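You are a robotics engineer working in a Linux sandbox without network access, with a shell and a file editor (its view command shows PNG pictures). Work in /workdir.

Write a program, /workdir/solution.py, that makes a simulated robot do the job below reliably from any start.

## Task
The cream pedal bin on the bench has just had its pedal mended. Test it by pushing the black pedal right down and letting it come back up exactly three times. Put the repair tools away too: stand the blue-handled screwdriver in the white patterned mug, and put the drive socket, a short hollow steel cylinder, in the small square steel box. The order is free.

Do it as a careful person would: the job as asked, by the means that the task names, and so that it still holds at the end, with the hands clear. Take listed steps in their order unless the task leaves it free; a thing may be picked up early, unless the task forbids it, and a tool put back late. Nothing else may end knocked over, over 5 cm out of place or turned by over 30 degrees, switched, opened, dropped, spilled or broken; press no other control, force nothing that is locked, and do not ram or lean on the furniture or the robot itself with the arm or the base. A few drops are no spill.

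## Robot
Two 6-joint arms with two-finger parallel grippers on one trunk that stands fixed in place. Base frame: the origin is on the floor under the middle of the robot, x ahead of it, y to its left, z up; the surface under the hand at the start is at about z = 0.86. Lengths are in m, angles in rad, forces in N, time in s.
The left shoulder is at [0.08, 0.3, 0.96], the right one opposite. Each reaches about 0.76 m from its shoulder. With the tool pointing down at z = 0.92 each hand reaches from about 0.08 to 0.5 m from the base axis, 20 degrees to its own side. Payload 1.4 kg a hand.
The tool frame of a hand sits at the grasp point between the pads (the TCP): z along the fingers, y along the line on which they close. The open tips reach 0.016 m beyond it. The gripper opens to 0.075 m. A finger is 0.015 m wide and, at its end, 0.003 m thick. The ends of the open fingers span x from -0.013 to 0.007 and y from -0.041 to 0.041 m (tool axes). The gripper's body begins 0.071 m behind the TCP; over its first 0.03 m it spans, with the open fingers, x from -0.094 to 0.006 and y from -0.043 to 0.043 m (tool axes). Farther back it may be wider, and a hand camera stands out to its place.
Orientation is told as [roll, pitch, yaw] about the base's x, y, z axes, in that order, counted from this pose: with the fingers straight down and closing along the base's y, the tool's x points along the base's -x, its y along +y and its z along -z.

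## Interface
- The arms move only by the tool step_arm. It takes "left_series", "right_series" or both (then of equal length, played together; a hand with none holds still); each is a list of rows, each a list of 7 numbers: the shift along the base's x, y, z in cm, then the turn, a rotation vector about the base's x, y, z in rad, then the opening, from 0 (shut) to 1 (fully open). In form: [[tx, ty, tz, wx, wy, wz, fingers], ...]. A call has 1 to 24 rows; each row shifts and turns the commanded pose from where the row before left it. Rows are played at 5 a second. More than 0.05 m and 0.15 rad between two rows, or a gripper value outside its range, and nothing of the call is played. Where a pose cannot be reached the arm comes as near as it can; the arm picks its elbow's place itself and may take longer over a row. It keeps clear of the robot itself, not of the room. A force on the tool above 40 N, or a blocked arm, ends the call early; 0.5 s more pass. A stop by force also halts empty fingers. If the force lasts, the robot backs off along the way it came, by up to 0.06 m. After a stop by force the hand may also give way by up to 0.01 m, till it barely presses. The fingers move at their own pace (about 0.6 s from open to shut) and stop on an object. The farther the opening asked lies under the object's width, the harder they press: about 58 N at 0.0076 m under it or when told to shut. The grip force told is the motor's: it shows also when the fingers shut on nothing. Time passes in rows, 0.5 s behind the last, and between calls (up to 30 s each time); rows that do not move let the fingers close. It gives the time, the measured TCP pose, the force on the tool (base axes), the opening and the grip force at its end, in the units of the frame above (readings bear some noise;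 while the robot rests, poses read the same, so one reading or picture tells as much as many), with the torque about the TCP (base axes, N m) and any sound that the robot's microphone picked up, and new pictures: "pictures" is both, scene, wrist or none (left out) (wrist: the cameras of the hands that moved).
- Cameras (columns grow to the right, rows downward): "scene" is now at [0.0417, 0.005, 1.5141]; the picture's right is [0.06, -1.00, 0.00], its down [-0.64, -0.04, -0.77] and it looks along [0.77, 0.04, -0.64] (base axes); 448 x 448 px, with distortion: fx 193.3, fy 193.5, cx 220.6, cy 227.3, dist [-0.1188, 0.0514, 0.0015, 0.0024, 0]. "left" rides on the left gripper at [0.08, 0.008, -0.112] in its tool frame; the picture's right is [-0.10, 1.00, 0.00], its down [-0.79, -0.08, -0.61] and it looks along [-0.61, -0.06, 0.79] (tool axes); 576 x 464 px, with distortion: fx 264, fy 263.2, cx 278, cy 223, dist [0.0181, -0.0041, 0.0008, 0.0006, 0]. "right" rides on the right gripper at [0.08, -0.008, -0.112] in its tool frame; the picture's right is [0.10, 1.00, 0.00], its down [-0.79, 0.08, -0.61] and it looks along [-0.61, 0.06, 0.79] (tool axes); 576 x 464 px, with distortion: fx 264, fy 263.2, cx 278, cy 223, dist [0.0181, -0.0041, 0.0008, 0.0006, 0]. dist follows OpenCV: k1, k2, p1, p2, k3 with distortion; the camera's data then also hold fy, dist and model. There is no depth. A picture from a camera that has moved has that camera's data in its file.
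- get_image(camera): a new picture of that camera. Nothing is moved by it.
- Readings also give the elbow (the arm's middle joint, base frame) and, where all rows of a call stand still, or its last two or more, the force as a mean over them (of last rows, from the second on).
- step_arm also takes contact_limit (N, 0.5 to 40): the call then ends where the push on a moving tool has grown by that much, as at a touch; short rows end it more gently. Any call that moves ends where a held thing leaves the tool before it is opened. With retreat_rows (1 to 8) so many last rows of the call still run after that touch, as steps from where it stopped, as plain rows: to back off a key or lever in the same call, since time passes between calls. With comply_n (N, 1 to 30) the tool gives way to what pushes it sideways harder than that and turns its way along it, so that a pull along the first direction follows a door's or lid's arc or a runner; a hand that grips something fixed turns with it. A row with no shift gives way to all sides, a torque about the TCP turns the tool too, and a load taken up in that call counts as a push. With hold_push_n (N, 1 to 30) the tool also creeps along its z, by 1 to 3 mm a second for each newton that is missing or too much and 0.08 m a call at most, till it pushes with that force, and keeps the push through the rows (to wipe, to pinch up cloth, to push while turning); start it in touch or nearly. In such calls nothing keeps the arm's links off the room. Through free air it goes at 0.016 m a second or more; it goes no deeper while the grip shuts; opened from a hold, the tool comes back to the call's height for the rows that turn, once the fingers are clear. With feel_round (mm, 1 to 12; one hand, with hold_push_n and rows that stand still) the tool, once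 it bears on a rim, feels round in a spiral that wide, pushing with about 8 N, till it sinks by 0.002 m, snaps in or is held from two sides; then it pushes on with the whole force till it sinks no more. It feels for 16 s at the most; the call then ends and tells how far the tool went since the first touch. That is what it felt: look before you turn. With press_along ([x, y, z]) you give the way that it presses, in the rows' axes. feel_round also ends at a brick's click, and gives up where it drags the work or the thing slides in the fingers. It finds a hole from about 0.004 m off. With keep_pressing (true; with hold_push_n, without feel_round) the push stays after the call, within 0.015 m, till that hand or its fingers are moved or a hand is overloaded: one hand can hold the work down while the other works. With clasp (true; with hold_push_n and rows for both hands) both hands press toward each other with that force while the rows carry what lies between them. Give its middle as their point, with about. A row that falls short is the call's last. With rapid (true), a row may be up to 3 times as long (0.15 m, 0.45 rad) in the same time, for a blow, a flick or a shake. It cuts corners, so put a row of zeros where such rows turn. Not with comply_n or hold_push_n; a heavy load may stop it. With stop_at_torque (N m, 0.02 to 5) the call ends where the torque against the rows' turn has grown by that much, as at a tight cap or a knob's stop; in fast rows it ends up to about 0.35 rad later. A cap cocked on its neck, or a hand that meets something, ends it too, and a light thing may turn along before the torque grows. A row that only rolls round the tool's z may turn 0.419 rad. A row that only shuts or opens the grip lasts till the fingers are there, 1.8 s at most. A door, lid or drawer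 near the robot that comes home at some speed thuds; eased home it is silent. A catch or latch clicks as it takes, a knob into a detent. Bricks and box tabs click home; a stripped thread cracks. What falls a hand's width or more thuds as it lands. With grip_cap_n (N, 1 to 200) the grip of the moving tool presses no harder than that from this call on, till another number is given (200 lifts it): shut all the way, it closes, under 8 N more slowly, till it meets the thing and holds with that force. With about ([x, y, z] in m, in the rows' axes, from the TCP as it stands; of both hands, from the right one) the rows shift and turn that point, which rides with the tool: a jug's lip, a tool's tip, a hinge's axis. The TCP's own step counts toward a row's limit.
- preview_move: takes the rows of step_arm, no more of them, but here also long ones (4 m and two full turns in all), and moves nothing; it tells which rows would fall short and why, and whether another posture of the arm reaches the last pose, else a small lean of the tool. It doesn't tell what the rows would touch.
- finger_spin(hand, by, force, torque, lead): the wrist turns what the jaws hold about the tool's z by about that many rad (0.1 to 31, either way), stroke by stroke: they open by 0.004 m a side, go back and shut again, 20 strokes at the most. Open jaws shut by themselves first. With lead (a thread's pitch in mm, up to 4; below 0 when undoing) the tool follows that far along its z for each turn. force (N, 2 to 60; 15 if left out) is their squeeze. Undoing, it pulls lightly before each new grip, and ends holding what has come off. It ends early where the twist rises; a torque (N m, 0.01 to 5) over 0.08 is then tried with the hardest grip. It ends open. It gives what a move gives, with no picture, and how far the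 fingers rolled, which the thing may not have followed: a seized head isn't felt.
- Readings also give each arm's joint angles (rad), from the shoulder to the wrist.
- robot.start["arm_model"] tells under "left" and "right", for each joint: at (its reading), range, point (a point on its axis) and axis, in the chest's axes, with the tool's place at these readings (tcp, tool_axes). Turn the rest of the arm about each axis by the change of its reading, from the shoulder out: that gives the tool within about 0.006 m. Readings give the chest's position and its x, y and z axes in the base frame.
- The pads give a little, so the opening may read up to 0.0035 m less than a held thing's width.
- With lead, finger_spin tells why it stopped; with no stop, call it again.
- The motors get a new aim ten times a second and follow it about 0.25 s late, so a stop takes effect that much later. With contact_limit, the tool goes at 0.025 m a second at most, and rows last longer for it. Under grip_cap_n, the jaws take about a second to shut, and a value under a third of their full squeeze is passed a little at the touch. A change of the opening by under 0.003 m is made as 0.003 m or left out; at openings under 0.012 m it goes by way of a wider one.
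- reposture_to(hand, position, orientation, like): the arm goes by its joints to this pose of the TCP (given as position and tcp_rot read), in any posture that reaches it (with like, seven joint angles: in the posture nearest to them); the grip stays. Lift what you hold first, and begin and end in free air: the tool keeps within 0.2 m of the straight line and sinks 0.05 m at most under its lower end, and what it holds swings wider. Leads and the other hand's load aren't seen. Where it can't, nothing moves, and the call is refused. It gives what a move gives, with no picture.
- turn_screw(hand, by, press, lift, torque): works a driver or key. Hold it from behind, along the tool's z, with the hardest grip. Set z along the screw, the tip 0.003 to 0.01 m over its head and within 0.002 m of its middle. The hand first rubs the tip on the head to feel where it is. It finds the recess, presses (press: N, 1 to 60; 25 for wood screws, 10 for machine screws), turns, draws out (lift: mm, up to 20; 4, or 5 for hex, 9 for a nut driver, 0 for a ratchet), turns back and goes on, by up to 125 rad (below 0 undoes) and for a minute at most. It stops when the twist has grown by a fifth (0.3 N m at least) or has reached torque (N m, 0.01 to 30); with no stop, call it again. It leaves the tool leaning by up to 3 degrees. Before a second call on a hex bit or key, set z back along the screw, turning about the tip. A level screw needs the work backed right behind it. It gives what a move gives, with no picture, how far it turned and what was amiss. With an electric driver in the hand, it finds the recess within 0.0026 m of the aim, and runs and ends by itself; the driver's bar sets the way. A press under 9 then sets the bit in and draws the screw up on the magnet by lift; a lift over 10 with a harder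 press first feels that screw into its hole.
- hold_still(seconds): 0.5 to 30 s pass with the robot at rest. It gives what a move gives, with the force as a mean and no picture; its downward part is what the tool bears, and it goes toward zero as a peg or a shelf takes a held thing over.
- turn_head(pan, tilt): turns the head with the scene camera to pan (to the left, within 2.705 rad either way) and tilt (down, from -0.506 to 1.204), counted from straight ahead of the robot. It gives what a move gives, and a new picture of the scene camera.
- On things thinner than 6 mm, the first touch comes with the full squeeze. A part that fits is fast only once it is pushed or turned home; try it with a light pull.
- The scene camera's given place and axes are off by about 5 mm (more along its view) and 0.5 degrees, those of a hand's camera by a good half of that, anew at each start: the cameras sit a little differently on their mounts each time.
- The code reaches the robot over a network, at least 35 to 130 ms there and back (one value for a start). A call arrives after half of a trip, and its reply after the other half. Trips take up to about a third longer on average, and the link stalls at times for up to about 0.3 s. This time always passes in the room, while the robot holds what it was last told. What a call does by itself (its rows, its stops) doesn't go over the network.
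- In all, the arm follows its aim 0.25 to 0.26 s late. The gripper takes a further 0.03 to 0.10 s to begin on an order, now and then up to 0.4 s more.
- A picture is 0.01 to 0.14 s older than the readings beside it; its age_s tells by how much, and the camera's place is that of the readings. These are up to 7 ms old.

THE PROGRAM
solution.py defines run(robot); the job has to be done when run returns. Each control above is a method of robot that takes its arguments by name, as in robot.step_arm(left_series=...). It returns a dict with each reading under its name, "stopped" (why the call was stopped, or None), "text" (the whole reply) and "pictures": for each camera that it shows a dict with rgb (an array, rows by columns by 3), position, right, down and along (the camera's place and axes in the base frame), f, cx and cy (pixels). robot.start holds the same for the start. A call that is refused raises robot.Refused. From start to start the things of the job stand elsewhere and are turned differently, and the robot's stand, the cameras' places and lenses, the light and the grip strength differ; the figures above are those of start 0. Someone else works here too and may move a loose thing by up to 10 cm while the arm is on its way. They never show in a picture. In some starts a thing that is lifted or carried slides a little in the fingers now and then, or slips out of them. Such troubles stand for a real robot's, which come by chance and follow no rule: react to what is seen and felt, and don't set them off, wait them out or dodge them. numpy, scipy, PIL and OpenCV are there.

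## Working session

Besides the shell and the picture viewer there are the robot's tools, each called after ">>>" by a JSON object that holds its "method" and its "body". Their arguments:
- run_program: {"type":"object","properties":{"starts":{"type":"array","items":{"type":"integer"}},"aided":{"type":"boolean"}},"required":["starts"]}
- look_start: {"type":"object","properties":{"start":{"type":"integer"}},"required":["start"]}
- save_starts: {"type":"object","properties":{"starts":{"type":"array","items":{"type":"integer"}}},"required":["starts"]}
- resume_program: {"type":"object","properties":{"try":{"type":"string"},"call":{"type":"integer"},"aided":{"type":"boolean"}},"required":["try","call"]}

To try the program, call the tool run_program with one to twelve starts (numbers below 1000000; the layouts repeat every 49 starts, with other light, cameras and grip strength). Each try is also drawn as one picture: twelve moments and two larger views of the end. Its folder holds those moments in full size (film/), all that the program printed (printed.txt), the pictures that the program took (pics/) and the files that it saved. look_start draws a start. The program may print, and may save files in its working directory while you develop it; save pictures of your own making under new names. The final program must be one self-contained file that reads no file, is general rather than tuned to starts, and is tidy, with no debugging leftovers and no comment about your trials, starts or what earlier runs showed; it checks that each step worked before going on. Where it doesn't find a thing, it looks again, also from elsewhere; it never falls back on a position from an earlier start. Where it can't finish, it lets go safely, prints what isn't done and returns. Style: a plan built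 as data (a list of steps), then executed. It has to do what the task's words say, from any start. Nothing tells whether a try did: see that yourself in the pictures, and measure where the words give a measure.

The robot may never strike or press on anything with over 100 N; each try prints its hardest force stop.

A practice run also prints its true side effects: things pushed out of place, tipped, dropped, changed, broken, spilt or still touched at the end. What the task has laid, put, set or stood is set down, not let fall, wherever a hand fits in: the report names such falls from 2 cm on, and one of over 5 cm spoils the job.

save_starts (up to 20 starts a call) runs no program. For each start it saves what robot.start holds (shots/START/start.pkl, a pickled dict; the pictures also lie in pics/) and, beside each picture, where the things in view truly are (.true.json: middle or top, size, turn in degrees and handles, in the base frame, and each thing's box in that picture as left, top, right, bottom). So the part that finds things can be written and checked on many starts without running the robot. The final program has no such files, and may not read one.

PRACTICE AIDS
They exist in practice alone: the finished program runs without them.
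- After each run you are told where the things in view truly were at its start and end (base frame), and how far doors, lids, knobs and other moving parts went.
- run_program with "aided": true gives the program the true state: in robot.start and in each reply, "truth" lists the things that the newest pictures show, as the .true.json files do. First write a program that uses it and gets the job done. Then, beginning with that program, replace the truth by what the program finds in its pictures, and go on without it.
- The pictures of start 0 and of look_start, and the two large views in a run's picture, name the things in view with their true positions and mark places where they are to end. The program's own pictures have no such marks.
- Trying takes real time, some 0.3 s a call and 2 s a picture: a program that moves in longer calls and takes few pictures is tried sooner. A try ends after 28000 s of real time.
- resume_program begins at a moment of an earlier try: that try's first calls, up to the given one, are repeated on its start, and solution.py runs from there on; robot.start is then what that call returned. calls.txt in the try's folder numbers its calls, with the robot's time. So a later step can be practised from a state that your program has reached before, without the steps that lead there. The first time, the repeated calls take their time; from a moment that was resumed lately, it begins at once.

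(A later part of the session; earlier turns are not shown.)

```bash
cd /workdir; cat src/plan.py
```

```text
from core import *  # dev

# ---------------------------------------------------------------- choosing poses

# position: the socket's middle, the screwdriver's grip point, the middle of the pedal's top, the foot
# of mug and box. axis: the socket's own, toward the screwdriver's tip, from the bin to its pedal.
Thing = namedtuple("Thing", "position axis")
Choice = namedtuple("Choice", "cost arm position orientation")

HOME_OF = {"socket": "box", "screwdriver": "mug"}
TIP_REACH = 0.133  # from the screwdriver's grip point
GRIP_PLACES = {"socket": [0.0], "screwdriver": [-0.012, 0.0, 0.012, 0.043]}
MUG_HEIGHT, MUG_FLOOR, BOX_FLOOR = 0.105, 0.006, 0.003
BIN_SETBACK, PEDAL_TRAVEL = 0.15, 0.026
HOVER, WORK_OPENING = 0.09, 0.05


def standing(thing):
    return abs(thing.axis[2]) > 0.7


def spheres_of(name, thing):
    """Spheres that cover a tool."""
    stations = {"socket": [(0, 0.018)],
                "screwdriver": [(-0.025, 0.015), (0, 0.015), (0.03, 0.014), (0.06, 0.01), (0.095, 0.005),
                                (TIP_REACH - 0.004, 0.004)]}[name]
    return np.array([[*(thing.position + along * thing.axis), radius] for along, radius in stations])


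def posts_of(things, without=()):
    """The things on the bench as obstacles. The mug's handle may point any way."""
    posts = []
    for name, thing in things.items():
        x, y, z = thing.position
        if name == "pedal":
            posts.append(Post(*(thing.position - BIN_SETBACK * thing.axis)[:2], 0.125, TABLE + 0.39))
        if name in without:
            continue
        if name == "pedal":
            posts += [Post(*(thing.position + k * np.cross(Z, thing.axis))[:2], 0.026, z) for k in (-0.023, 0, 0.023)]
        elif name == "mug":
            posts.append(Post(x, y, 0.043, TABLE + MUG_HEIGHT, 0.5))
        elif name == "box":
            posts.append(Post(x, y, 0.04, TABLE + 0.025, 0.8))
        else:
            posts += [Post(x, y, radius, z + radius) for x, y, z, radius in spheres_of(name, thing)]
    return posts


def in_hand(thing, position, orientation):
    """A thing as seen from a tool pose."""
    return Thing((thing.position - position) @ orientation, thing.axis @ orientation)


def way_out(orientation):
    """The direction in which a hand backs away from the bench: up and along its fingers."""
    return unit(Z - orientation[..., 2])


def reach_cost(arm, waypoints, orientations, posts, opening=WORK_OPENING, load=NO_LOAD):
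    """How cramped the arm is at the worst waypoint, for each orientation; inf where it will not do."""
    q, room = arm.inverse(np.stack(np.broadcast_arrays(*waypoints)), orientations)
    room, gap = room.min(0), np.full(len(orientations), -1.0)
    reached = room > 0.03
    gap[reached] = arm.clearance(q[:, reached], posts, opening, load, at_work=True).min(0)
    twist = 0.5 * np.abs(q[0, :, 4] - np.pi / 2) + 0.1 * np.abs(q[0, :, 5])
    return np.where(gap > 0, 8 * np.maximum(0.22 - room, 0) + np.interp(gap, [0, 0.012, 0.03], [5, 1.4, 0]) + twist, np.inf)


def cheapest(arm, costs, positions, orientations):
    best = np.argmin(costs)
    return Choice(costs[best], arm, np.broadcast_to(positions, (len(costs), 3))[best], orientations[best])


def grasp_orientations(headings, pitches, banks):
    """Tool x toward the heading, banked about that line, pitched about the closing line."""
    return turn(Z, headings + np.pi) @ turn(X, banks) @ turn(-Y, pitches) @ FINGERS_DOWN


def grasp_points(positions, orientations):
    """Where the TCP goes. A leaning hand takes hold nearer its tips, which keeps its camera off the bench."""
    fingers = orientations[..., 2]
    return positions + 0.0055 * Z - 0.02 * (1 + fingers[..., 2:]) * fingers


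def grasp_cost(arm, positions, orientations, posts):
    points = grasp_points(positions, orientations)
    waypoints = [points, points + HOVER * way_out(orientations), points + 0.05 * Z]
    bank, tilt = orientations[:, 2, 1], 1 + orientations[:, 2, 2]
    return reach_cost(arm, waypoints, orientations, posts) + 15 * bank ** 2 + 2 * tilt


def into_box(arm, hold, orientation, things):
    """The tool pose that sets the socket, held at this orientation, on the floor of the box."""
    box = things["box"]
    spins, tilts = grid(np.arange(0, 2 * np.pi, 0.15), [0, -0.15, 0.15, -0.3, 0.3])
    orientations = turn(Z, spins) @ orientation @ turn(Y, tilts)
    positions = box.position + (BOX_FLOOR + 0.015) * Z - orientations @ hold.position
    costs = reach_cost(arm, [positions, positions + HOVER * way_out(orientations), positions + 0.05 * Z],
                       orientations, posts_of(things, ("socket", "box")), 0.04)
    diagonal = np.cos(4 * (heading(orientations[..., 1]) - heading(box.axis)))
    return cheapest(arm, costs + 6 * np.abs(tilts) + 0.1 * diagonal, positions, orientations)


def into_mug(arm, hold, _, things):
    """The tool pose that stands the screwdriver on its tip in the mug. The tip has to be on the camera's side."""
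    if hold.axis[0] < 0:
        return Choice(np.inf, arm, None, None)
    mug = things["mug"]
    out = level(arm.azimuth(mug.position))
    spins, leans, shifts = grid(np.arange(0, 2 * np.pi, 0.1), np.linspace(-0.3, 0.3, 7), [0.004, 0.014])
    upright = Rotation.align_vectors([-Z], [hold.axis])[0].as_matrix()
    orientations = turn(np.cross(Z, out), leans) @ turn(Z, spins) @ upright
    down = orientations @ hold.axis
    tips = mug.position + (MUG_FLOOR + 0.05) * Z - shifts[:, None] * out + 0.05 * down
    positions = tips - orientations @ (hold.position + TIP_REACH * hold.axis)
    waypoints = [positions, positions - 0.06 * down, positions - 0.125 * down, positions - 0.06 * orientations[..., 2]]
    costs = reach_cost(arm, waypoints, orientations, posts_of(things, ("screwdriver",)))
    return cheapest(arm, costs + 25 * leans ** 2 + 60 * shifts, positions, orientations)


INTO = {"socket": into_box, "screwdriver": into_mug}


def choose_grasp(arms, name, things, detour):
    """The best grasp, and whether the tool can go straight home from it. A grasp that only serves
    to set the tool down elsewhere costs a detour more."""
    thing, posts, choices = things[name], posts_of(things, (name,)), []
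    if standing(thing):
        groups = [(np.arange(0, 2 * np.pi, 0.15), pitch, 0.0) for pitch in np.arange(0.0, 1.0, 0.07)]
    else:
        groups = [(heading(thing.axis) + flip, pitch, np.linspace(-0.6, 0.6, 13))
                  for flip, pitch in product((0, np.pi), np.arange(-0.45, 0.95, 0.15))]
    for arm, group, along in product(arms, groups, GRIP_PLACES[name]):
        orientations, centre = grasp_orientations(*grid(*group)), thing.position + along * thing.axis
        grasp = cheapest(arm, grasp_cost(arm, centre, orientations, posts) + 30 * abs(along),
                         grasp_points(centre, orientations), orientations)
        if np.isfinite(grasp.cost):
            home = INTO[name](arm, in_hand(thing, grasp.position, grasp.orientation), grasp.orientation, things)
            choices += [(grasp._replace(cost=grasp.cost + home.cost + 40 * grasp.orientation[2, 1] ** 2), True),
                        (grasp._replace(cost=grasp.cost + detour), False)]
    if not choices:
        raise Trouble(f"no hand can grasp the {name}")
    return min(choices, key=lambda choice: choice[0].cost)


def choose_relay(arms, arm, name, hold, orientation, things, edge):
    """Where to set a tool down so that it can be taken again and brought home: on the strip between the pedal
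    and the edge of the bench, which lies `edge` in front of it, and sideways no farther out than tool and home."""
    thing, home, pedal = things[name], things[HOME_OF[name]], things["pedal"]
    taker, across = min(arms, key=lambda other: norm(home.position - other.base)), np.cross(Z, pedal.axis)
    bounds = (np.array([thing.position, home.position, pedal.position]) - pedal.position) @ across
    sides, forths, spins = grid(np.linspace(bounds.min(), bounds.max(), 9), np.linspace(0.03, edge - 0.065, 6),
                                np.arange(0, 2 * np.pi, 0.2))
    spots = pedal.position + sides[:, None] * across + forths[:, None] * pedal.axis
    spots[:, 2] = thing.position[2]
    orientations = turn(Z, spins) @ orientation
    positions, posts = spots - orientations @ hold.position, posts_of(things, (name,))
    costs = reach_cost(arm, [positions, positions + HOVER * way_out(orientations), positions + 0.05 * Z],
                       orientations, posts, load=spheres_of(name, hold))
    free, retakes = np.isfinite(costs), []
    if standing(thing):
        headings, options = taker.azimuth(spots[free]) + np.pi, product((0.2, 0.5, 0.8), [0.0])
    else:
        headings = heading(orientations[free] @ hold.axis)
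        options = product(np.arange(-0.45, 0.35, 0.15), (0, -0.15, 0.15, -0.3, 0.3))
    for pitch, bank in options:
        model = grasp_orientations(0.0, pitch, 0.0)
        held = in_hand(Thing(0 * X, Z if standing(thing) else X), grasp_points(0 * X, model), model)
        onward = INTO[name](taker, held, model, things).cost
        retakes.append(grasp_cost(taker, spots[free], grasp_orientations(headings, pitch, bank), posts)
                       + 40 * bank ** 2 + min(onward, 10))
    costs[free] += np.minimum(np.min(retakes, 0), 20)
    return cheapest(arm, costs + 3 * norm(spots - thing.position), positions, orientations)


def choose_press(arms, things):
    """The tool pose on the pedal that lets a soft arm push hardest while keeping clear of the bin."""
    pedal, choices = things["pedal"], []
    for arm in arms:
        azimuth = arm.azimuth(pedal.position)
        swerves, tilts, rolls = grid(np.linspace(-0.4, 0.4, 5), np.arange(0.3, 1.3, 0.04), [-1.6, -1.3, 1.3, 1.6])
        orientations = leaning(azimuth + swerves, tilts, rolls)
        positions = pedal.position + 0.005 * pedal.axis + 0.004 * Z - orientations @ FINGERTIP
        waypoints = [positions, positions + HOVER * way_out(orientations), positions - (PEDAL_TRAVEL + 0.005) * Z]
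        costs = reach_cost(arm, waypoints, orientations, posts_of(things, ("pedal",)), 0.0)
        lags = np.abs(arm.torques(arm.inverse(positions, orientations)[0], -Z) / STIFFNESS)
        costs += 400 * lags[:, :3].max(1) + 100 * lags[:, 3:].max(1)
        choices.append(cheapest(arm, costs, positions, orientations))
    return min(choices, key=lambda choice: choice.cost)


def choose_view(arm, point, posts, distance, steepness, near=None):
    """A pose from which the hand's camera has a clear sight of a point, looking down at about that slope."""
    swerves, tilts, rolls, sides, farther = grid(np.linspace(-0.9, 0.9, 7), np.arange(0.1, 1.3, 0.15),
                                                 np.linspace(-1.2, 1.2, 5), [-0.6, 0, 0.6], [1.0, 1.3, 1.7])
    orientations = leaning(arm.azimuth(point) + swerves, tilts, rolls)
    sights = (orientations @ unit(np.stack([0 * sides - 0.38, sides, 0 * sides + 1], -1))[..., None])[..., 0]
    positions = point - (distance * farther)[:, None] * sights - orientations @ HAND_CAMERA
    q, room = arm.inverse(positions, orientations)
    gap = arm.clearance(q, posts)
    costs = 4 * np.abs(np.arcsin(-sights[:, 2]) - steepness) + 2 * farther + 0.3 * np.abs(q[:, 5])
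    costs += 0.5 * np.abs(q[:, 4] - np.pi / 2) + 60 * np.maximum(0.05 - gap, 0) + (9 if len(arm.load) else -1) * (sides == 0)
    if near is not None:
        costs += 8 * norm(positions - near.position) + norm(q - arm.inverse(near.position, near.orientation)[0])
    return cheapest(arm, np.where((room > 0.1) & (gap > 0.025), costs, np.inf), positions, orientations)
```

```bash
cd /workdir; cat src/vision.py
```

```text
from plan import *  # dev

# ---------------------------------------------------------------- seeing

# edges: pairs of end points; normals: of the two faces at each edge; cues: (colour, weight, points that have it);
# rest: height of the origin over the bench; yaws and pitch: how finely to search; good: the least score of a find.
Shape = namedtuple("Shape", "edges normals cues rest yaws pitch good")
Fit = namedtuple("Fit", "score position orientation")

# How far height and lean may be off, the heights to search at, the places to try at each, the finest blur in pixels.
Style = namedtuple("Style", "height lean levels seeds blur")
FROM_HEAD = Style(0.001, 0.003, [0.0], 6, 0.6)
FROM_HAND = Style(0.007, 0.04, [-0.012, 0.0, 0.012], 2, 1.0)
FOLLOWING = Style(0.003, 0.02, [], 0, 1.0)
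IN_HAND = Style(0.005, 0.08, [], 0, 1.0)


def circle(radius, count, height=0.0):
    return radius * level(np.arange(count) * 2 * np.pi / count) + height * Z


def block(xs, ys, zs):
    return np.stack(grid(xs, ys, zs), -1)


def plate(half_x, half_y, corner):
    """A rectangle with rounded corners."""
    arcs = corner * level((np.arange(4)[:, None] + np.linspace(0, 1, 4)) * np.pi / 2)
    return (arcs + (np.sign(circle(1, 8)[1::2]) * [half_x - corner, half_y - corner, 0])[:, None]).reshape(-1, 3)


def solid(section, profile, piece, orientation=np.eye(3), offset=(0, 0, 0)):
    """Short edges of a body whose section is scaled along a profile of (height, scale), with their faces' normals."""
    rings = np.array([scale * section + height * Z for height, scale in profile]) @ orientation.T + offset
    onward = np.roll(rings, -1, 1)
    faces = unit(np.cross((onward - rings)[1:] + (onward - rings)[:-1], np.diff(rings, axis=0)))
    ends = [(rings[1:-1], onward[1:-1]), (rings[:-1], rings[1:])]
    sides = [(faces[:-1], faces[1:]), (faces, np.roll(faces, 1, 1))]
    ends, sides = (np.vstack([np.stack(pair, 2).reshape(-1, 2, 3) for pair in pairs]) for pairs in (ends, sides))
    cuts = [np.linspace(a, b, int(norm(b - a) / piece + 0.8) + 1) for a, b in ends]
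    edges = np.vstack([np.stack([cut[:-1], cut[1:]], 1) for cut in cuts])
    return edges, np.repeat(sides, [len(cut) - 1 for cut in cuts], 0)


def joined(*solids):
    return [np.vstack(parts) for parts in zip(*solids)]


ROUND, LYING = circle(1.0, 28), turn(Y, np.pi / 2)
SOCKET_PROFILE = [(-0.015, 0.0129), (-0.015, 0.013), (0.015, 0.0135), (0.015, 0.0134)]
GROOVE_PROFILE = [(-0.0075, 0.0131), (-0.0075, 0.0132), (-0.0074, 0.0132)]
BORE_PROFILE = [(0.015, 0.0091), (0.015, 0.009), (0.0149, 0.009)]
HANDLE_PROFILE = [(-0.038, 0.0059), (-0.038, 0.006), (-0.027, 0.0137), (0.022, 0.0137), (0.043, 0.0088),
                  (0.057, 0.0116), (0.062, 0.003), (0.1, 0.003)]
BOX_PROFILE = [(0, 0.0508), (0, 0.0509), (0.025, 0.0509), (0.025, 0.0508)]
MUG_PROFILE = [(0.001, 0.0339), (0.001, 0.034), (0.03, 0.036), (0.103, 0.043), (0.103, 0.0429)]
PEDAL_PROFILE = [(-0.01, 0.96), (-0.01, 0.97), (-0.007, 1.01), (-0.003, 1.01), (0, 0.95), (0, 0.9)]
BIN_PROFILE = [(-0.021, 0.1189), (-0.021, 0.119), (0.1, 0.119)]
SHAPES = {
    "socket": Shape(*joined(solid(ROUND, SOCKET_PROFILE, 0.002), solid(ROUND, GROOVE_PROFILE, 0.004),
                            solid(ROUND, BORE_PROFILE, 0.001)),
                    [("black", 1.0, circle(0.004, 5, 0.015)), ("bench", 0.7, circle(0.022, 10, 0.008)),
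                     ("bench", 0.3, circle(0.036, 10, -0.005))], 0.015, 1, 0.004, 0.33),
    "screwdriver": Shape(*solid(ROUND, HANDLE_PROFILE, 0.005, LYING),
                         [("blue", 1.0, block(np.linspace(-0.028, 0.052, 7), [-0.004, 0.004], 0)),
                          ("bench", 0.5, block(np.linspace(-0.03, 0.07, 4), [-0.028, 0.028], 0)),
                          ("blue", 1.0, block([-0.021, -0.015], np.linspace(-0.024, 0.024, 13), 0)),
                          ("blue", -1.0, block([0.039, 0.045], np.linspace(-0.024, 0.024, 13), 0))],
                         0.0125, 24, 0.008, 0.22),
    "box": Shape(*solid(circle(1.0, 8)[1::2], BOX_PROFILE, 0.006),
                 [("steel", 1.0, block([-0.024, 0, 0.024], [-0.024, 0, 0.024], [0.008, 0.02])),
                  ("bench", 0.7, circle(0.07, 14, 0.012))], 0.0, 1, 0.008, 0.18),
    "mug": Shape(*solid(ROUND, MUG_PROFILE, 0.009),
                 [("pale", 1.0, np.vstack([circle(0.028, 9, MUG_HEIGHT), circle(0.012, 3, MUG_HEIGHT)])),
                  ("patterned", 0.8, circle(0.004, 4, 0.025)), ("wood", 0.25, circle(0.075, 14))],
                 0.0, 1, 0.008, 0.16),
    "pedal": Shape(*joined(solid(plate(0.0245, 0.0475, 0.012), PEDAL_PROFILE, 0.005),
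                           solid(circle(1.0, 48), BIN_PROFILE, 0.02, offset=-BIN_SETBACK * X)),
                   [("dark", 1.0, block([-0.012, 0.012], np.linspace(-0.036, 0.036, 4), -0.003)),
                    ("pale", 1.0, block(-0.06, [-0.06, 0, 0.06], [0.0, 0.03, 0.08, 0.15])),
                    ("bench", 0.5, block([0.03, 0.07], [-0.08, 0.08], -0.044))], 0.044, 24, 0.012, 0.2),
}
SHAPES["boxed socket"] = SHAPES["socket"]._replace(cues=SHAPES["socket"].cues[:1], rest=0.015 + BOX_FLOOR)
TWINS = {"screwdriver": [(0.024, np.pi)], "box": [(0.0, np.pi / 4)]}  # shifts and turns that look much alike


def ramp(values, low, high):
    """-1 at low and beyond, 1 at high and beyond."""
    return np.clip(2 * (values - low) / (high - low) - 1, -1, 1)


def placed(points, positions, orientations):
    return positions[:, None] + points.reshape(-1, 3) @ orientations.swapaxes(1, 2)


class View:
    """A picture without lens distortion. Its colours count from those of the bench's wood,
    as they are given, or else as they show within reach of a point."""

    def __init__(self, picture, around, reach, hidden, wood=None):
        height, width = picture["rgb"].shape[:2]
        lens = np.array([[picture["f"], 0, picture["cx"]], [0, picture["fy"], picture["cy"]], [0, 0, 1]])
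        straight = lens + np.outer([30, 30, 0], Z)
        sources = cv2.initUndistortRectifyMap(lens, np.array(picture["dist"], float), None, straight,
                                              (width + 60, height + 60), cv2.CV_32FC1)
        self.origin = np.array(picture["position"])
        self.projection = (straight @ np.array([picture[axis] for axis in ("right", "down", "along")])).T
        self.seen = cv2.remap(np.ones((height, width), np.float32), *sources, cv2.INTER_NEAREST)
        self.colours, self.grains = {}, {}
        self.hide(hidden)
        image = cv2.remap(picture["rgb"].astype(np.float32), *sources, cv2.INTER_LINEAR, None, cv2.BORDER_REPLICATE)
        red, green, blue = np.log(image + 6).transpose(2, 0, 1)
        self.tones = np.dstack([(red + 2 * green + blue) / 4, blue - red, green - (red + blue) / 2])
        self.tones[..., 1:] = cv2.GaussianBlur(self.tones[..., 1:], (0, 0), 0.8)
        self.wood = self.wood_tones(around * [1, 1, 0] + TABLE * Z, reach) if wood is None else wood
        self.tones -= self.wood
        self.colours = self.judge_colours(picture["f"] * 0.034 / norm(around - self.origin))

    def project(self, points):
        scaled = (points - self.origin) @ self.projection
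        return (scaled[..., :2] / np.maximum(scaled[..., 2:], 0.01)).clip(-9999, 9999).astype(np.float32)

    def sample(self, image, points):
        return cv2.remap(image, self.project(points.reshape(-1, *points.shape[-2:])), None, cv2.INTER_LINEAR)

    def hide(self, bodies):
        """Disregard what lies within the outline of each set of points."""
        for corners, image in product(bodies, [self.seen, *self.colours.values(), *self.grains.values()]):
            cv2.fillConvexPoly(image, cv2.convexHull(self.project(corners).astype(np.int32)), 0)

    def wood_tones(self, around, reach):
        spots = around + np.array([circle(share * reach, 30) for share in np.linspace(0.3, 1.0, 10)])
        tones = self.sample(self.tones, spots)[self.sample(self.seen, spots) > 0.9]
        if len(tones) < 10:
            raise Trouble("the bench is out of sight")
        tones = tones[tones[:, 0] >= np.percentile(tones[:, 0], 90) - 0.8]
        return np.median(tones[tones[:, 1] <= np.percentile(tones[:, 1], 60)], 0)

    def judge_colours(self, patch):
        """For each colour a map from -1 (not it) to 1 (it); 0 where nothing is seen. A pattern has black and
        white within a patch of so many pixels."""
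        light, cool, leafy = self.tones.transpose(2, 0, 1)
        plain = ramp(np.abs(leafy + 0.03), 0.22, 0.12)
        near = np.ones((2 * round(patch) + 1,) * 2, np.uint8)
        darkest, lightest = cv2.erode(light * self.seen, near), cv2.dilate(light, near)
        tests = {"patterned": [ramp(darkest, -0.35, -0.9), ramp(lightest, -0.7, -0.3)],
                 "black": [ramp(light, -0.2, -1.3)],
                 "dark": [ramp(light - cool, -0.25, -0.6), ramp(light, 0.1, -0.15), ramp(cool, -0.05, 0.1)],
                 "blue": [ramp(cool, 0.25, 0.75), plain],
                 "steel": [ramp(cool, 0.08, 0.24), ramp(cool, 0.75, 0.55), ramp(light, 0.15, -0.1), plain],
                 "pale": [ramp(cool, 0.04, 0.17), ramp(light, -0.5, -0.15), plain],
                 "wood": [ramp(np.abs(cool), 0.22, 0.1), ramp(light, -1.2, -0.7), plain],
                 "bench": [ramp(light - 2 * cool, -0.9, -0.45), plain]}
        return {colour: np.min(maps, 0) * self.seen for colour, maps in tests.items()}

    def grain(self, blur):
        """Where the picture has edges, and how they run (as cosine and sine of twice their angle)."""
        if blur not in self.grains:
            down, right = np.gradient(blur * cv2.GaussianBlur(self.tones[..., :2], (0, 0), blur), axis=(0, 1))
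            parts = np.stack([down ** 2 - right ** 2, -2 * down * right, down ** 2 + right ** 2], 2).sum(-1)
            parts = cv2.GaussianBlur(parts, (0, 0), 0.6 * blur)
            strength = np.sqrt(parts[..., 2:]) + 1e-4
            self.grains[blur] = parts[..., :2] * self.seen[..., None] / (strength * (strength + 0.06))
        return self.grains[blur]

    def share(self, colour, points):
        """The share of the points that show a colour."""
        return (self.sample(self.colours[colour], points) > 0.1).mean()

    def colour_score(self, shape, positions, orientations):
        scores = [self.sample(self.colours[colour], placed(points, positions, orientations)).mean(1)
                  for colour, _, points in shape.cues]
        return np.average(scores, 0, [weight for _, weight, _ in shape.cues])

    def outline(self, shape, position, orientation):
        """The edges that show from here: creases of faces in sight, and the silhouette."""
        sights = (self.origin - position) @ orientation - shape.edges.mean(1)
        facing = (shape.normals * sights[:, None]).sum(-1) > 0
        crease = shape.normals.prod(1).sum(-1) < 0.5
        return shape.edges[np.where(crease, facing.any(1), facing[:, 0] != facing[:, 1])]

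    def edge_score(self, edges, positions, orientations, blur):
        ends = self.project(placed(edges, positions, orientations))
        first, second = ends[:, ::2], ends[:, 1::2]
        (right, down), length = (second - first).transpose(2, 0, 1), norm(second - first) + 1e-3
        grain = cv2.remap(self.grain(blur), (first + second) / 2, None, cv2.INTER_LINEAR)
        agreement = (grain[..., 0] * (right ** 2 - down ** 2) + grain[..., 1] * 2 * right * down) / length ** 2
        return np.average(agreement, 1, length / norm(edges[:, 1] - edges[:, 0]))

    def refine(self, shape, seed, style):
        """Shift and turn a shape until it fits best, by drawing ever closer samples.
        Height is varied along the line of sight, which leaves the shape in place in the picture."""
        sight = unit(seed.position - self.origin)
        shifts = np.array([X, Y, sight / max(abs(sight[2]), 0.4)])
        doubt = np.array([1.0, 1.0, style.height, style.lean, style.lean, 9.0])
        scatter = np.diag(np.square([*[0.7 * shape.pitch] * 2, *doubt[2:5], np.pi / max(shape.yaws, 8)]))
        random, middle = np.random.default_rng(0), np.zeros(6)
        for blur in (3, 3, 3, 2, 2, 2, 1.4, 1.4, 1.4, 1, 1, 1, 1):
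            samples = np.vstack([middle, random.multivariate_normal(middle, scatter, 120)])
            positions = seed.position + samples[:, :3] @ shifts
            orientations = turn(samples[:, 3:] * [1, 1, 0]) @ turn(Z, samples[:, 5]) @ seed.orientation
            edges = self.outline(shape, positions[0], orientations[0])
            sharp = self.edge_score(edges, positions, orientations, blur * style.blur)
            coloured = self.colour_score(shape, positions, orientations)
            best = np.argsort(0.004 * np.square(samples / doubt).sum(1) - sharp - 0.5 * coloured)[:15]
            scatter = 0.3 * scatter + 0.7 * (samples[best] - middle).T @ (samples[best] - middle) / len(best)
            middle = samples[best].mean(0)
        return Fit(sharp[best[0]] * max(coloured[best[0]], 0), positions[best[0]], orientations[best[0]])

    def seeds(self, shape, style, around, reach):
        """The places, well apart and within an arm's length, that suit the shape best at a first glance."""
        steps = np.arange(-reach, reach, shape.pitch)
        spots = block(steps, steps, 0.0)
        spots = around + spots[(norm(spots) < reach) & (norm(np.abs(around + spots) - SHOULDER_PLACE) < 0.82)]
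        if not len(spots):
            return
        yaws = turn(Z, np.arange(shape.yaws) * 2 * np.pi / shape.yaws)
        parts = np.array_split(spots, len(spots) // 20000 + 1)
        scores = np.array([np.hstack([self.colour_score(shape, part, yaw[None]) for part in parts]) for yaw in yaws])
        likely = np.argsort(-scores.max(0))[:400 if shape.yaws > 1 else 2500]
        spots, yaws, scores = spots[likely], yaws[scores.argmax(0)[likely]], scores.max(0)[likely]
        scores += 2 * self.edge_score(self.outline(shape, self.origin - 9 * Z, np.eye(3)), spots, yaws, 2 * style.blur)
        for _ in range(style.seeds):
            best = scores.argmax()
            if scores[best] > 0.3:
                yield Fit(scores[best], spots[best], yaws[best])
            scores[norm(spots - spots[best]) < 0.025] = 0

    def fits(self, name, style, around, reach, hint=None):
        """Fits of a shape within reach of a point, the best first. A hint is a pose to try as well."""
        shape = SHAPES[name]
        seeds = [seed for height in style.levels for seed in self.seeds(shape, style, around + height * Z, reach)]
        seeds += [Fit(0, seed.position + shift * seed.orientation[:, 0], turn(Z, angle) @ seed.orientation)
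                  for seed, (shift, angle) in product(seeds, TWINS.get(name, []))]
        fits = [self.refine(shape, seed, style) for seed in seeds + [hint] * bool(hint)]
        return sorted(fits, key=lambda fit: -fit.score)


BALL = unit(block([-1, 0, 1], [-1, 0, 1], [-1, 0, 1]))


def capsule(centres, radii):
    return (np.array(centres)[:, None] + np.reshape(radii, (-1, 1, 1)) * BALL).reshape(-1, 3)


def hand_outline(arm):
    """Corners of the fingers, of the gripper's body and of what it holds."""
    position, orientation = arm.pose
    finger = np.vstack([block([-0.013, 0.006], [0, 0.003], 0.016), block([-0.06, 0.008], [0, 0.033], -0.06)])
    finger += arm.opening / 2 * Y
    parts = [finger, finger * [1, -1, 1], block([-0.09, 0.01], [-0.058, 0.058], [-0.068, -0.13])]
    return [position + corners @ orientation.T for corners in parts]


def load_outline(arm):
    position, orientation = arm.pose
    centres = position + arm.load[:, :3] @ orientation.T
    return [capsule(centres[k:k + 2], arm.load[k:k + 2, 3] + 0.003) for k in range(len(centres))]


def arm_outline(arm):
    position, orientation = arm.pose
    _, _, elbow, wrist = arm.forward(arm.inverse(position, orientation)[0])
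    hand = position + BODY_SPHERES[:, :3] @ orientation.T
    parts = [([arm.base, elbow], 0.055), ([elbow, wrist], 0.05), ([wrist, hand[7]], 0.045), (hand[:8], 0.03),
             (hand[8:], 0.02)]
    return [capsule(*part) for part in parts] + hand_outline(arm) + load_outline(arm)


def bin_outline(pedal):
    body = np.vstack([circle(0.122, 16, -0.04), circle(0.135, 16, 0.31)]) - BIN_SETBACK * X
    return [pedal.position + corners @ turn(Z, heading(pedal.axis)).T for corners in (body, plate(0.026, 0.05, 0.01))]


def front_edge(view, pedal):
    """How far in front of the pedal the lit top of the bench ends."""
    forths = np.arange(0.08, 0.5, 0.005)
    spots = block(forths, np.linspace(-0.4, 0.4, 40), TABLE) @ turn(Z, heading(pedal.axis)).T
    spots = spots.reshape(len(forths), -1, 3) + pedal.position * [1, 1, 0]
    light, seen = view.sample(view.tones, spots)[..., 0], view.sample(view.seen, spots) > 0.9
    ended = ((light > -0.25) & seen).sum(1) < 0.25 * seen.sum(1)
    return forths[np.argmax(ended)] if ended.any() else forths[-1]
```

```bash
cd /workdir; cat src/job.py
```

```text
from vision import *  # dev

# ---------------------------------------------------------------- the job

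THINGS = ["pedal", "mug", "screwdriver", "box", "socket"]
HEAD_TILT = 0.85
NEAR = 0.04


def thing_of(name, fit):
    if name == "mug":
        return Thing(fit.position + MUG_HEIGHT * (fit.orientation[:, 2] - Z), Z)
    return Thing(fit.position, Z if name == "socket" else level(heading(fit.orientation[:, 0])))


def on_bench(name, thing):
    """The thing at the height at which it must really rest."""
    return Thing(np.r_[thing.position[:2], TABLE + SHAPES[name].rest], thing.axis)


class Job:
    def __init__(self, robot):
        self.body = Body(robot)
        self.arms = self.body.arms
        self.pan = self.body.state["head pan, tilt"][0]
        self.things, self.lost, self.edge = {}, set(THINGS), None
        self.holds = {}  # arm: name of the tool, and where it lies in the tool frame
        self.parks = {arm: np.array([-abs(arm.azimuth(arm.aim[0])) - 1.05, 0.05, 1.65, 1.1, np.pi / 2, 0])
                      for arm in self.arms}
        self.stowed, self.presses, self.grasps = set(), 0, {}

    # ---- looking

    def picture(self, camera):
        return self.body.call("get_image", camera=camera)["pictures"][camera]

    def head_view(self):
        hidden = [part for arm in self.arms for part in arm_outline(arm)]
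        return View(self.picture("scene"), 0.55 * level(self.pan) + TABLE * Z, 0.35, hidden)

    def hand_view(self, arm, point):
        return View(self.picture(arm.name), point, 0.1, hand_outline(arm) + load_outline(arm))

    def glance(self):
        """Place the things on the bench anew from a head picture. One that an arm hides keeps its place."""
        view = self.head_view()
        for name in THINGS:
            if name in self.stowed or any(name == held for held, _ in self.holds.values()):
                continue
            shape, fits = SHAPES[name], []
            known = name not in self.lost
            if known:
                place = on_bench(name, self.things[name])
                covered = view.sample(view.seen, place.position + shape.edges[:, 0] @ turn(Z, heading(place.axis)).T)
                fits = view.fits(name, FROM_HEAD, place.position, 0.13)
            if not known or covered.mean() > 0.9:
                if not fits or fits[0].score < shape.good:
                    fits = view.fits(name, FROM_HEAD, 0.55 * level(self.pan) + (TABLE + shape.rest) * Z, 0.6)
                if fits and fits[0].score >= shape.good:
                    self.things[name] = on_bench(name, thing_of(name, fits[0]))
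                    self.lost.discard(name)
                else:
                    self.lost.add(name)
                note("glance", name, fits[0] if fits else None)  # dev
            if name == "pedal" and name in self.things:
                pedal = self.things[name]
                self.edge = self.edge or front_edge(view, pedal)
                beyond = block([self.edge, self.edge + 0.35], [-0.7, 0.7], -shape.rest) @ turn(Z, heading(pedal.axis)).T
                view.hide(bin_outline(pedal) + [pedal.position + beyond])

    def spot(self, view, name, hint=None):
        """Find a thing in a hand's picture: where it was just seen, or else around its known place."""
        shape, expected = SHAPES[name], self.things[name]
        fit = hint and view.refine(shape, hint, FOLLOWING)
        if not fit or fit.score < max(shape.good, 0.6 * hint.score):
            hint = hint or Fit(0, expected.position, turn(Z, heading(expected.axis)))
            fit = view.fits(name, FROM_HAND, hint.position, 0.13, hint)[0]
        note("spot", name, fit)  # dev
        if fit.score < shape.good:
            raise Trouble(f"the hand's camera does not see the {name}")
        self.things[name] = on_bench(name, thing_of(name, fit))
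        return fit

    def survey(self):
        self.body.call("turn_head", pan=self.pan, tilt=HEAD_TILT)
        self.glance()
        if self.lost:
            raise Trouble(f"not found: {', '.join(sorted(self.lost))}")

    # ---- moving

    def posts(self):
        return posts_of(self.things, self.stowed | {name for name, _ in self.holds.values()})

    def raise_hands(self):
        """Lift both hands from where they start, and swing them out of the head's view."""
        for arm in self.arms:
            arm.get_in_step()
        self.body.play({arm: arm.straight(arm.aim[0] + 0.08 * Z, step=0.045) for arm in self.arms})
        self.body.play({arm: arm.swing([self.parks[arm]]) for arm in self.arms})

    def park(self, keep=None):
        for arm in self.arms:
            position, orientation = arm.forward(self.parks[arm])[:2]
            if arm is not keep and norm(arm.aim[0] - position) > 0.03:
                arm.travel(position, orientation, self.posts())

    def close_in(self, name, choice):
        """Come near a pose that was planned for a thing, looking at the thing from two distances.
        Gives the thing as the hand sees it and the pose that goes with that; None if the plan no longer fits."""
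        _, arm, position, orientation = choice
        planned, fit = self.things[name], None
        self.park(keep=arm)
        for distance in (HOVER, NEAR):
            camera = position + orientation @ HAND_CAMERA - planned.position
            while unit(camera + distance * way_out(orientation))[2] < 0.33 and distance < HOVER:
                distance += 0.01
            if fit:
                arm.glide(position + distance * way_out(orientation), orientation)
            else:
                arm.travel(position + distance * way_out(orientation), orientation, self.posts())
            fit = self.spot(self.hand_view(arm, planned.position), name, fit)
            seen = thing_of(name, fit)
            spin = heading(turn(Z, -heading(planned.axis)) @ seen.axis) if name == "screwdriver" else 0.0
            position = seen.position + turn(Z, spin) @ (choice.position - planned.position)
            orientation = turn(Z, spin) @ choice.orientation
            moved = norm((seen.position - planned.position)[:2]) > 0.03 or abs(spin) > 0.25
            if moved or arm.inverse(position, orientation)[1] < 0:
                arm.move(arm.aim[0] + (HOVER - distance) * way_out(orientation))
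                return None
        return seen, position, orientation

    def approach(self, name, choose):
        """Plan a pose at a thing and come near it; plan anew whenever the thing turns out to be elsewhere."""
        self.glance()
        if name in self.lost:
            raise Trouble(f"the {name} is not to be seen")
        for _ in range(4):
            choice = choose()
            if not np.isfinite(choice.cost):
                raise Trouble(f"no hand can work at the {name}")
            note("choice", name, choice)  # dev
            found = self.close_in(name, choice)
            if found:
                return choice.arm, *found
        raise Trouble(f"the {name} is not seen at any one place")

    # ---- the tools

    def pick_up(self, name, detour):
        """Grasp a tool and lift it. Gives the arm, and whether the tool can go straight home from that grasp."""
        plans = []

        def choose():
            plans.append(choose_grasp(self.arms, name, self.things, detour))
            plans[-1][0].arm.grip = WORK_OPENING / FULL_OPENING
            return plans[-1][0]

        arm, seen, position, orientation = self.approach(name, choose)
        arm.glide(position + 0.014 * Z, orientation, step=0.012)
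        arm.settle(position, across=Z)
        if arm.lower(position, -Z, 0.018, 0.0 if standing(seen) else 0.018):
            seen = seen._replace(position=np.r_[seen.position[:2], arm.lowest_tip + SHAPES[name].rest])
        hold = in_hand(seen, *arm.pose)
        note("grasp", name, position, arm.pose[0], arm.aim[0], hold)  # dev
        arm.set_grip(0.0)
        if arm.opening >= 0.034:  # a finger has caught on the edge of the bench
            arm.move(arm.aim[0] + 0.025 * Z, step=0.005)
        if not 0.012 < arm.opening < 0.034:
            arm.set_grip(WORK_OPENING)
            raise Trouble(f"the fingers did not get the {name}")
        self.picture(arm.name)  # dev
        hold = Thing(hold.position * [1, 0, 1], unit(hold.axis * [1, 0, 1]))
        self.holds[arm], arm.load = (name, hold), spheres_of(name, hold)
        arm.move(arm.aim[0] + 0.05 * Z, step=0.015)
        return arm, plans[-1][1]

    def let_go(self, arm, opening):
        del self.holds[arm]
        arm.load = NO_LOAD
        arm.set_grip(opening)

    def set_down(self, arm, orientation):
        """Set what is held on a free part of the bench, turned as it was when the hand had that orientation."""
        name, hold = self.holds[arm]
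        goal = choose_relay(self.arms, arm, name, hold, orientation, self.things, self.edge)
        note("choice", "relay", goal)  # dev
        if not np.isfinite(goal.cost):
            raise Trouble(f"there is no place to set the {name} down")
        arm.travel(goal.position + 0.04 * Z, goal.orientation, self.posts())
        if not arm.lower(goal.position, -Z, 0.035, 0.035):
            raise Trouble(f"the {name} does not meet the bench")
        position, orientation = arm.pose
        axis = Z if name == "socket" else level(heading(orientation @ hold.axis))
        self.things[name] = on_bench(name, Thing(position + orientation @ hold.position, axis))
        self.let_go(arm, WORK_OPENING)
        arm.move(arm.aim[0] + HOVER * way_out(orientation), step=0.02)

    def put_in_box(self, arm, upright):
        _, hold = self.holds[arm]
        _, _, position, orientation = self.approach("box", lambda: into_box(arm, hold, upright, self.things))
        arm.glide(position + 0.032 * Z, orientation)
        arm.settle(position, across=Z)
        if not arm.lower(position, -Z, 0.014, 0.025):
            raise Trouble("the socket does not meet the floor of the box")
        self.let_go(arm, 0.037)
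        arm.move(arm.aim[0] + 0.035 * Z, step=0.012)
        arm.glide(position + HOVER * way_out(orientation), orientation)
        view = self.hand_view(arm, position)
        box = self.spot(view, "box")
        fits = view.fits("boxed socket", FOLLOWING._replace(levels=[0.0], seeds=3), box.position + 0.018 * Z, 0.028)
        note("boxed", fits[:1])  # dev
        if not fits or fits[0].score < 0.25:
            raise Trouble("the socket is not seen in the box")

    def way_into_mug(self, arm):
        goal = into_mug(arm, self.holds[arm][1], None, self.things)
        if not np.isfinite(goal.cost):
            raise Trouble("the screwdriver cannot be stood in the mug from this grasp")
        return goal

    def sight_mug(self, arm):
        """Look at the mug past the screwdriver until two looks agree. Gives its height, and the last view."""
        self.glance()
        self.park(keep=arm)
        before = None
        for steepness in (0.85, 0.6, 0.85, 0.6, 1.0):
            mug, goal = self.things["mug"], self.way_into_mug(arm)
            lookout = choose_view(arm, mug.position + 0.07 * Z, self.posts(), 0.2, steepness,
                                  goal._replace(position=goal.position + 0.12 * Z))
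            if np.isfinite(lookout.cost):
                arm.travel(lookout.position, lookout.orientation, self.posts())
                view = self.hand_view(arm, mug.position)
                seen = thing_of("mug", self.spot(view, "mug"))
                if before is not None and norm(seen.position - before) < 0.018:
                    self.things["mug"] = on_bench("mug", Thing((seen.position + before) / 2, Z))
                    return (seen.position + before)[2] / 2, view
                before = seen.position
        raise Trouble("the mug is not seen at any one place")

    def stand_in_mug(self, arm, _):
        height, view = self.sight_mug(arm)
        goal, (_, hold) = self.way_into_mug(arm), self.holds[arm]
        note("choice", "mug", goal)  # dev
        position, down = goal.position + (height - TABLE) * Z, goal.orientation @ hold.axis
        arm.travel(position - 0.135 * down, goal.orientation, self.posts())
        arm.glide(position - 0.12 * down, goal.orientation)
        arm.settle(position, across=down)
        self.picture("scene")  # dev
        if not arm.lower(position, down, 0.022, 0.03):
            raise Trouble("the screwdriver does not meet the floor of the mug")
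        mouth = self.things["mug"].position + MUG_HEIGHT * Z
        collar = hold.position + np.linspace(0.045, 0.055, 5)[:, None] * hold.axis + block(0, [-0.004, 0, 0.004], 0)[:, None]
        bare = View(self.picture(arm.name), mouth, 0, [], view.wood).share("blue", arm.pose[0] + collar @ arm.pose[1].T)
        note("bare", bare)  # dev
        if bare > 0.5:
            raise Trouble("the screwdriver has gone down in front of the mug")
        self.let_go(arm, 0.06)
        arm.move(arm.aim[0] - 0.07 * goal.orientation[:, 2] + 0.02 * Z, step=0.015)
        over = mouth + block(np.linspace(-0.05, 0.05, 21), np.linspace(-0.05, 0.05, 21), [0.02, 0.035])
        blue = View(self.picture(arm.name), mouth, 0, [], view.wood).share("blue", over)
        note("blue", blue)  # dev
        if blue < 0.04:
            raise Trouble("the screwdriver is not seen in the mug")

    def put_away(self, name):
        """Bring a tool home. It is set down and taken anew if it cannot get there as it is held."""
        for arm in list(self.holds):
            self.set_down(arm, self.grasps[arm])
        for detour in (4, 9, 20):
            arm, direct = self.pick_up(name, detour)
            self.grasps[arm] = arm.aim[1]
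            if direct and np.isfinite(INTO[name](arm, self.holds[arm][1], arm.aim[1], self.things).cost):
                {"socket": self.put_in_box, "screwdriver": self.stand_in_mug}[name](arm, arm.aim[1])
                self.stowed.add(name)
                return
            self.set_down(arm, arm.aim[1])
        raise Trouble(f"no hand can bring the {name} to the {HOME_OF[name]}")

    # ---- the pedal

    def lid_open(self):
        """Whether the head sees the bin's dark mouth in place of its lid."""
        view, pedal = self.head_view(), self.things["pedal"]
        mouth = pedal.position - BIN_SETBACK * pedal.axis + circle(0.05, 12, 0.29)
        light = np.median(view.sample(view.tones, mouth)[..., 0])
        note("lid", light)  # dev
        return light < -0.2

    def push_down(self, arm):
        """From a touch on the pedal, push until it clicks at the bottom; if need be harder, without letting go."""
        position, orientation = arm.pose
        self.body.sounds = ""
        try:
            for effort in (1.0, 1.1, 1.18):
                sunk = (position - arm.pose[0] + (orientation - arm.pose[1]) @ FINGERTIP)[2]
                arm.bear_down(max(PEDAL_TRAVEL + 0.005 - sunk, 0.008), effort)
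                note("push", arm.pose[0] - position + (arm.pose[1] - orientation) @ FINGERTIP, arm.inverse(*arm.aim)[0] - arm.inverse(*arm.pose)[0], self.body.sounds)  # dev
                self.lid_open()  # dev
                if "click" in self.body.sounds:
                    return
            raise Trouble("the pedal does not go right down")
        finally:
            self.presses += "click" in self.body.sounds

    def press_pedal(self, number):
        def choose():
            choice = choose_press(self.arms, self.things)
            choice.arm.grip = 0.0
            return choice

        while self.presses < number:
            arm, _, position, orientation = self.approach("pedal", choose)
            arm.glide(position + 0.012 * Z, orientation, step=0.012)
            arm.settle(position, across=Z)
            if not arm.lower(position - 0.004 * Z, -Z, 0.025, 0.025):
                raise Trouble("the fingers do not meet the pedal")
            touch = arm.pose
            self.picture(arm.name)  # dev
            self.push_down(arm)
            arm.play(arm.swing([arm.inverse(touch[0] + 0.004 * Z, touch[1])[0]], 0.015))
            arm.glide(position + NEAR * way_out(orientation), orientation)
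            note("released", self.body.sounds)  # dev
        if self.lid_open():
            raise Trouble("the pedal has not come back up: the lid is still open")

    # ---- running the plan

    def recover(self):
        """After a trouble: note what has left the fingers, back away from the bench and clear the view."""
        for arm in self.arms:
            if arm in self.holds and arm.opening < 0.012:
                name, hold = self.holds[arm]
                position, orientation = arm.pose
                self.things[name] = on_bench(name, Thing(position + orientation @ hold.position, self.things[name].axis))
                self.lost.add(name)
                self.let_go(arm, 0.0)
            if norm(arm.aim[0] - arm.forward(self.parks[arm])[0]) > 0.03:
                arm.move(arm.aim[0] + (0.06 * Z if arm in self.holds else 0.07 * way_out(arm.aim[1])), step=0.02)
            arm.get_in_step()
        self.park(keep=next(iter(self.holds), None))

    def attempt(self, step):
        for _ in range(step.tries):
            try:
                step.action(self, *step.arguments)
                return True
            except Trouble as trouble:
                print(f"{step.words}: {trouble}")
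            try:
                self.recover()
            except Trouble as trouble:
                print(f"backing away: {trouble}")
        return False


Step = namedtuple("Step", "words action arguments tries")

PLAN = [
    Step("clear the view", Job.raise_hands, (), 1),
    Step("find the things", Job.survey, (), 2),
    Step("put the socket in the box", Job.put_away, ("socket",), 3),
    Step("first press of the pedal", Job.press_pedal, (1,), 2),
    Step("second press of the pedal", Job.press_pedal, (2,), 2),
    Step("third press of the pedal", Job.press_pedal, (3,), 2),
    Step("stand the screwdriver in the mug", Job.put_away, ("screwdriver",), 3),
    Step("take the hands away", Job.park, (), 2),
]


def run(robot):
    job = Job(robot)
    undone = [step.words for step in PLAN if not job.attempt(step)]
    print("Not done: " + "; ".join(undone) if undone else "All done.")
```

```bash
cd /workdir; cat pn.py; cat /tmp/c.py; cat /tmp/p.py; cat /tmp/g.py; cat tl.py; ls runs | tail -8; cat runs/027_start30/printed.txt
```

```text
"""pn.py run kinds...: print notes"""
import pickle,sys,glob,numpy as np
np.set_printoptions(precision=3,suppress=True,linewidth=220)
def f(x):
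    if isinstance(x,(float,np.floating)): return f'{x:.3f}'
    if isinstance(x,np.ndarray): return str(x) if x.ndim<2 else 'R'
    if isinstance(x,(list,tuple)): return '('+' '.join(map(f,x))+')'
    return str(x)
if __name__=='__main__':
  for run in sorted(glob.glob('runs/'+sys.argv[1])):
    print('==',run,open(run+'/printed.txt').read().strip()[:600])
    for i,n in pickle.load(open(run+'/notes.pkl','rb')):
        if n[0] in sys.argv[2:] or len(sys.argv)<3: print(i,*map(f,n))
"""c.py run from to: list calls with commanded and measured"""
import sys;sys.path.insert(0,'/workdir')
from tl import *
np.set_printoptions(precision=3,suppress=True,linewidth=220)
st,L=pickle.load(open(glob.glob('/workdir/runs/'+sys.argv[1])[0]+'/log.pkl','rb'));state=dict(st)
a,b=int(sys.argv[2]),int(sys.argv[3])
for i,e in enumerate(L):
    prev=dict(state);state.update(e['reply'])
    if not a<=i+1<=b: continue
    if e['control']!='step_arm': print(i+1,e['control'],e['args'] if e['control']!='reposture_to' else '');continue
    for h in('left','right'):
        if h+'_series' in e['args']:
            r=np.array(e['args'][h+'_series']);arm=[x for x in Body(FakeRobot(state)).arms if x.name==h][0]
            print(i+1,h[0],len(r),'cmd',r[:,:3].sum(0)/100,'moved',np.array(state[h+'_position'])-prev[h+'_position'],'at',arm.pose[0],'z',arm.pose[1][:,2],'F',np.array(state[h+'_force']).round(0),'op',state[h+'_opening'],(e['reply']['stopped'] or '')[:50],e['reply'].get('heard') or '')
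"""p.py cols scale run:call,call ... : pictures of the calls, with the noted fits"""
import sys;sys.path.insert(0,'/workdir')
from tl import *
from vision import *
from vz import grid as G
ims=[];lab=[]
for spec in sys.argv[3:]:
    run,calls=spec.split(':');run=glob.glob('/workdir/runs/'+run)[0]
    st,L=pickle.load(open(run+'/log.pkl','rb'));N=pickle.load(open(run+'/notes.pkl','rb'))
    for c in map(int,calls.split(',')):
        for h,p in L[c-1]['reply']['pictures'].items():
            im=straight(p).copy()
            try:
                v=View(p,np.array(p['position'])+0.2*np.array(p['along']),0.5,[])
                for i,n in N:
                    if i==c and n[0] in('spot','glance') and n[2] is not None: draw(v,n[1],Fit(*n[2]),im)
            except Trouble: pass
            ims.append(im[30:-30,30:-30]);lab.append(f'{run.split("_start")[1]}:{c}')
G(ims,'viz/a.png',int(sys.argv[1]),float(sys.argv[2]),lab)
import sys;sys.path.insert(0,'/workdir')
from tl import *
np.set_printoptions(precision=3,suppress=True,linewidth=220)
for run in sorted(glob.glob('/workdir/runs/'+sys.argv[1])):
    st,L=pickle.load(open(run+'/log.pkl','rb'));N=pickle.load(open(run+'/notes.pkl','rb'));S=[dict(st)]
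    for e in L: S.append({**S[-1],**e['reply']})
    print(run)
    for i,n in N:
        if n[0]=='choice': h=n[2][1]
        if n[0]=='spot': fit=n[2]
        if n[0]=='grasp':
            arm=[x for x in Body(FakeRobot(S[i])).arms if x.name==h][0];p,R=arm.pose
            tips=p+np.array([[x,y*(arm.opening/2+0.003),0.016] for x in(-0.013,0.007) for y in(-1,1)])@R.T
            print(' ',i,n[1][:6],h[0],'up in tool',R[2],'score %.2f'%fit[0],'seen z %.3f'%fit[1][2],'seen up',fit[2][:,2],'tcp %.3f'%p[2],'lag %.3f'%(p[2]-n[4][2]),'lowest tip %.3f'%tips[:,2].min(),'open',S[i+1][h+'_opening'])
"""true layouts as Things"""
import sys;sys.path[:0]=['/workdir','/workdir/src']
from plan import *
import json,pickle,glob,os
def from_truth(L):
    T={}
    for t in L:
        n=t['name']
        if 'top' in t and 'goal' not in n:
            if 'mug' in n: T['mug']=Thing(np.r_[t['top'][:2],TABLE],Z)
            if 'back box' in n: T['box']=Thing(np.r_[t['top'][:2],TABLE],level(np.radians(t['yaw'])))
        if 'centre' not in t: continue
        c=np.array(t['centre']);d=level(np.radians(t.get('yaw',0)))
        if n=='pedal':
            ax=np.array(t['axis']);T['pedal']=Thing(np.r_[c[:2],0.904],unit(np.array([ax[1],-ax[0],0])))
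        elif 'screwdriver' in n and 'goal' not in n: T['screwdriver']=Thing(c-d*(TIP_REACH-0.085),d)
        elif 'socket' in n and 'goal' not in n: T['socket']=Thing(c,Z if t['tilt']<30 or t['tilt']>150 else d)
        elif 'back box' in n: T['box']=Thing(np.r_[c[:2],TABLE],d)
        elif 'patterned mug' in n: T['mug']=Thing(np.r_[(c-0.0193*d)[:2],TABLE],Z)
    return T
def layout(s):
    L=[]
    for c in ['scene','left','right']: L+=json.load(open(f'/workdir/shots/{s%49}/pics/000_{c}.true.json'))['things']
    for f in glob.glob(f'/workdir/extra/{s%49}.json'): L+=json.load(open(f))
    return from_truth(L)
def load(run):
    """list of (tag, camera name, picture, merged state) of a run"""
    st,L=pickle.load(open(f'{run}/log.pkl','rb'));state=dict(st);out=[]
    for e in L:
        state={**state,**e['reply']}
        for h,p in (e['reply'].get('pictures') or {}).items(): out.append((e['tag'],h,p,state))
    return out
class FakeRobot:
    def __init__(s,st): s.start=st
def hidden_by_arms(st,origin,pts):
    b=Body(FakeRobot(st));d=unit(np.asarray(pts)-origin)
    for a in b.arms:
        q=a.inverse(*a.pose)[0];p,R,e,w=a.forward(q)
        C=np.vstack([np.linspace(a.base,e,6),np.linspace(e,w,8),np.linspace(w,p-0.1*R[:,2]-0.04*R[:,0],5),p+FINGER_SPHERES[:,:3]@R.T,p+BODY_SPHERES[:,:3]@R.T])-origin
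        if (norm(np.cross(C[:,None],d[None]))<0.052).any(): return True
    return False
def draw(v,name,fit,im,col=(255,0,0),k=1):
    from vision import SHAPES
    E=v.outline(SHAPES[name],fit.position,fit.orientation)
    for a,b in (v.project(fit.position+E@fit.orientation.T)+0.5)*k-0.5: cv2.line(im,tuple((a*16).astype(int).tolist()),tuple((b*16).astype(int).tolist()),col,1,cv2.LINE_AA,4)
def straight(p,k=1):
    h,w=p['rgb'].shape[:2];K=np.array([[p['f'],0,p['cx']],[0,p['fy'],p['cy']],[0,0,1]])
    m=cv2.initUndistortRectifyMap(K,np.array(p['dist'],float),None,K+np.outer([30,30,0],Z),(w+60,h+60),cv2.CV_32FC1)
    return cv2.resize(cv2.remap(p['rgb'],*m,cv2.INTER_LINEAR),None,fx=k,fy=k,interpolation=cv2.INTER_CUBIC)
026_start6
026_start7
026_start8
027_start1
027_start17
027_start21
027_start30
027_start45
spill: the fingers did not get the socket
Not done: spill
```

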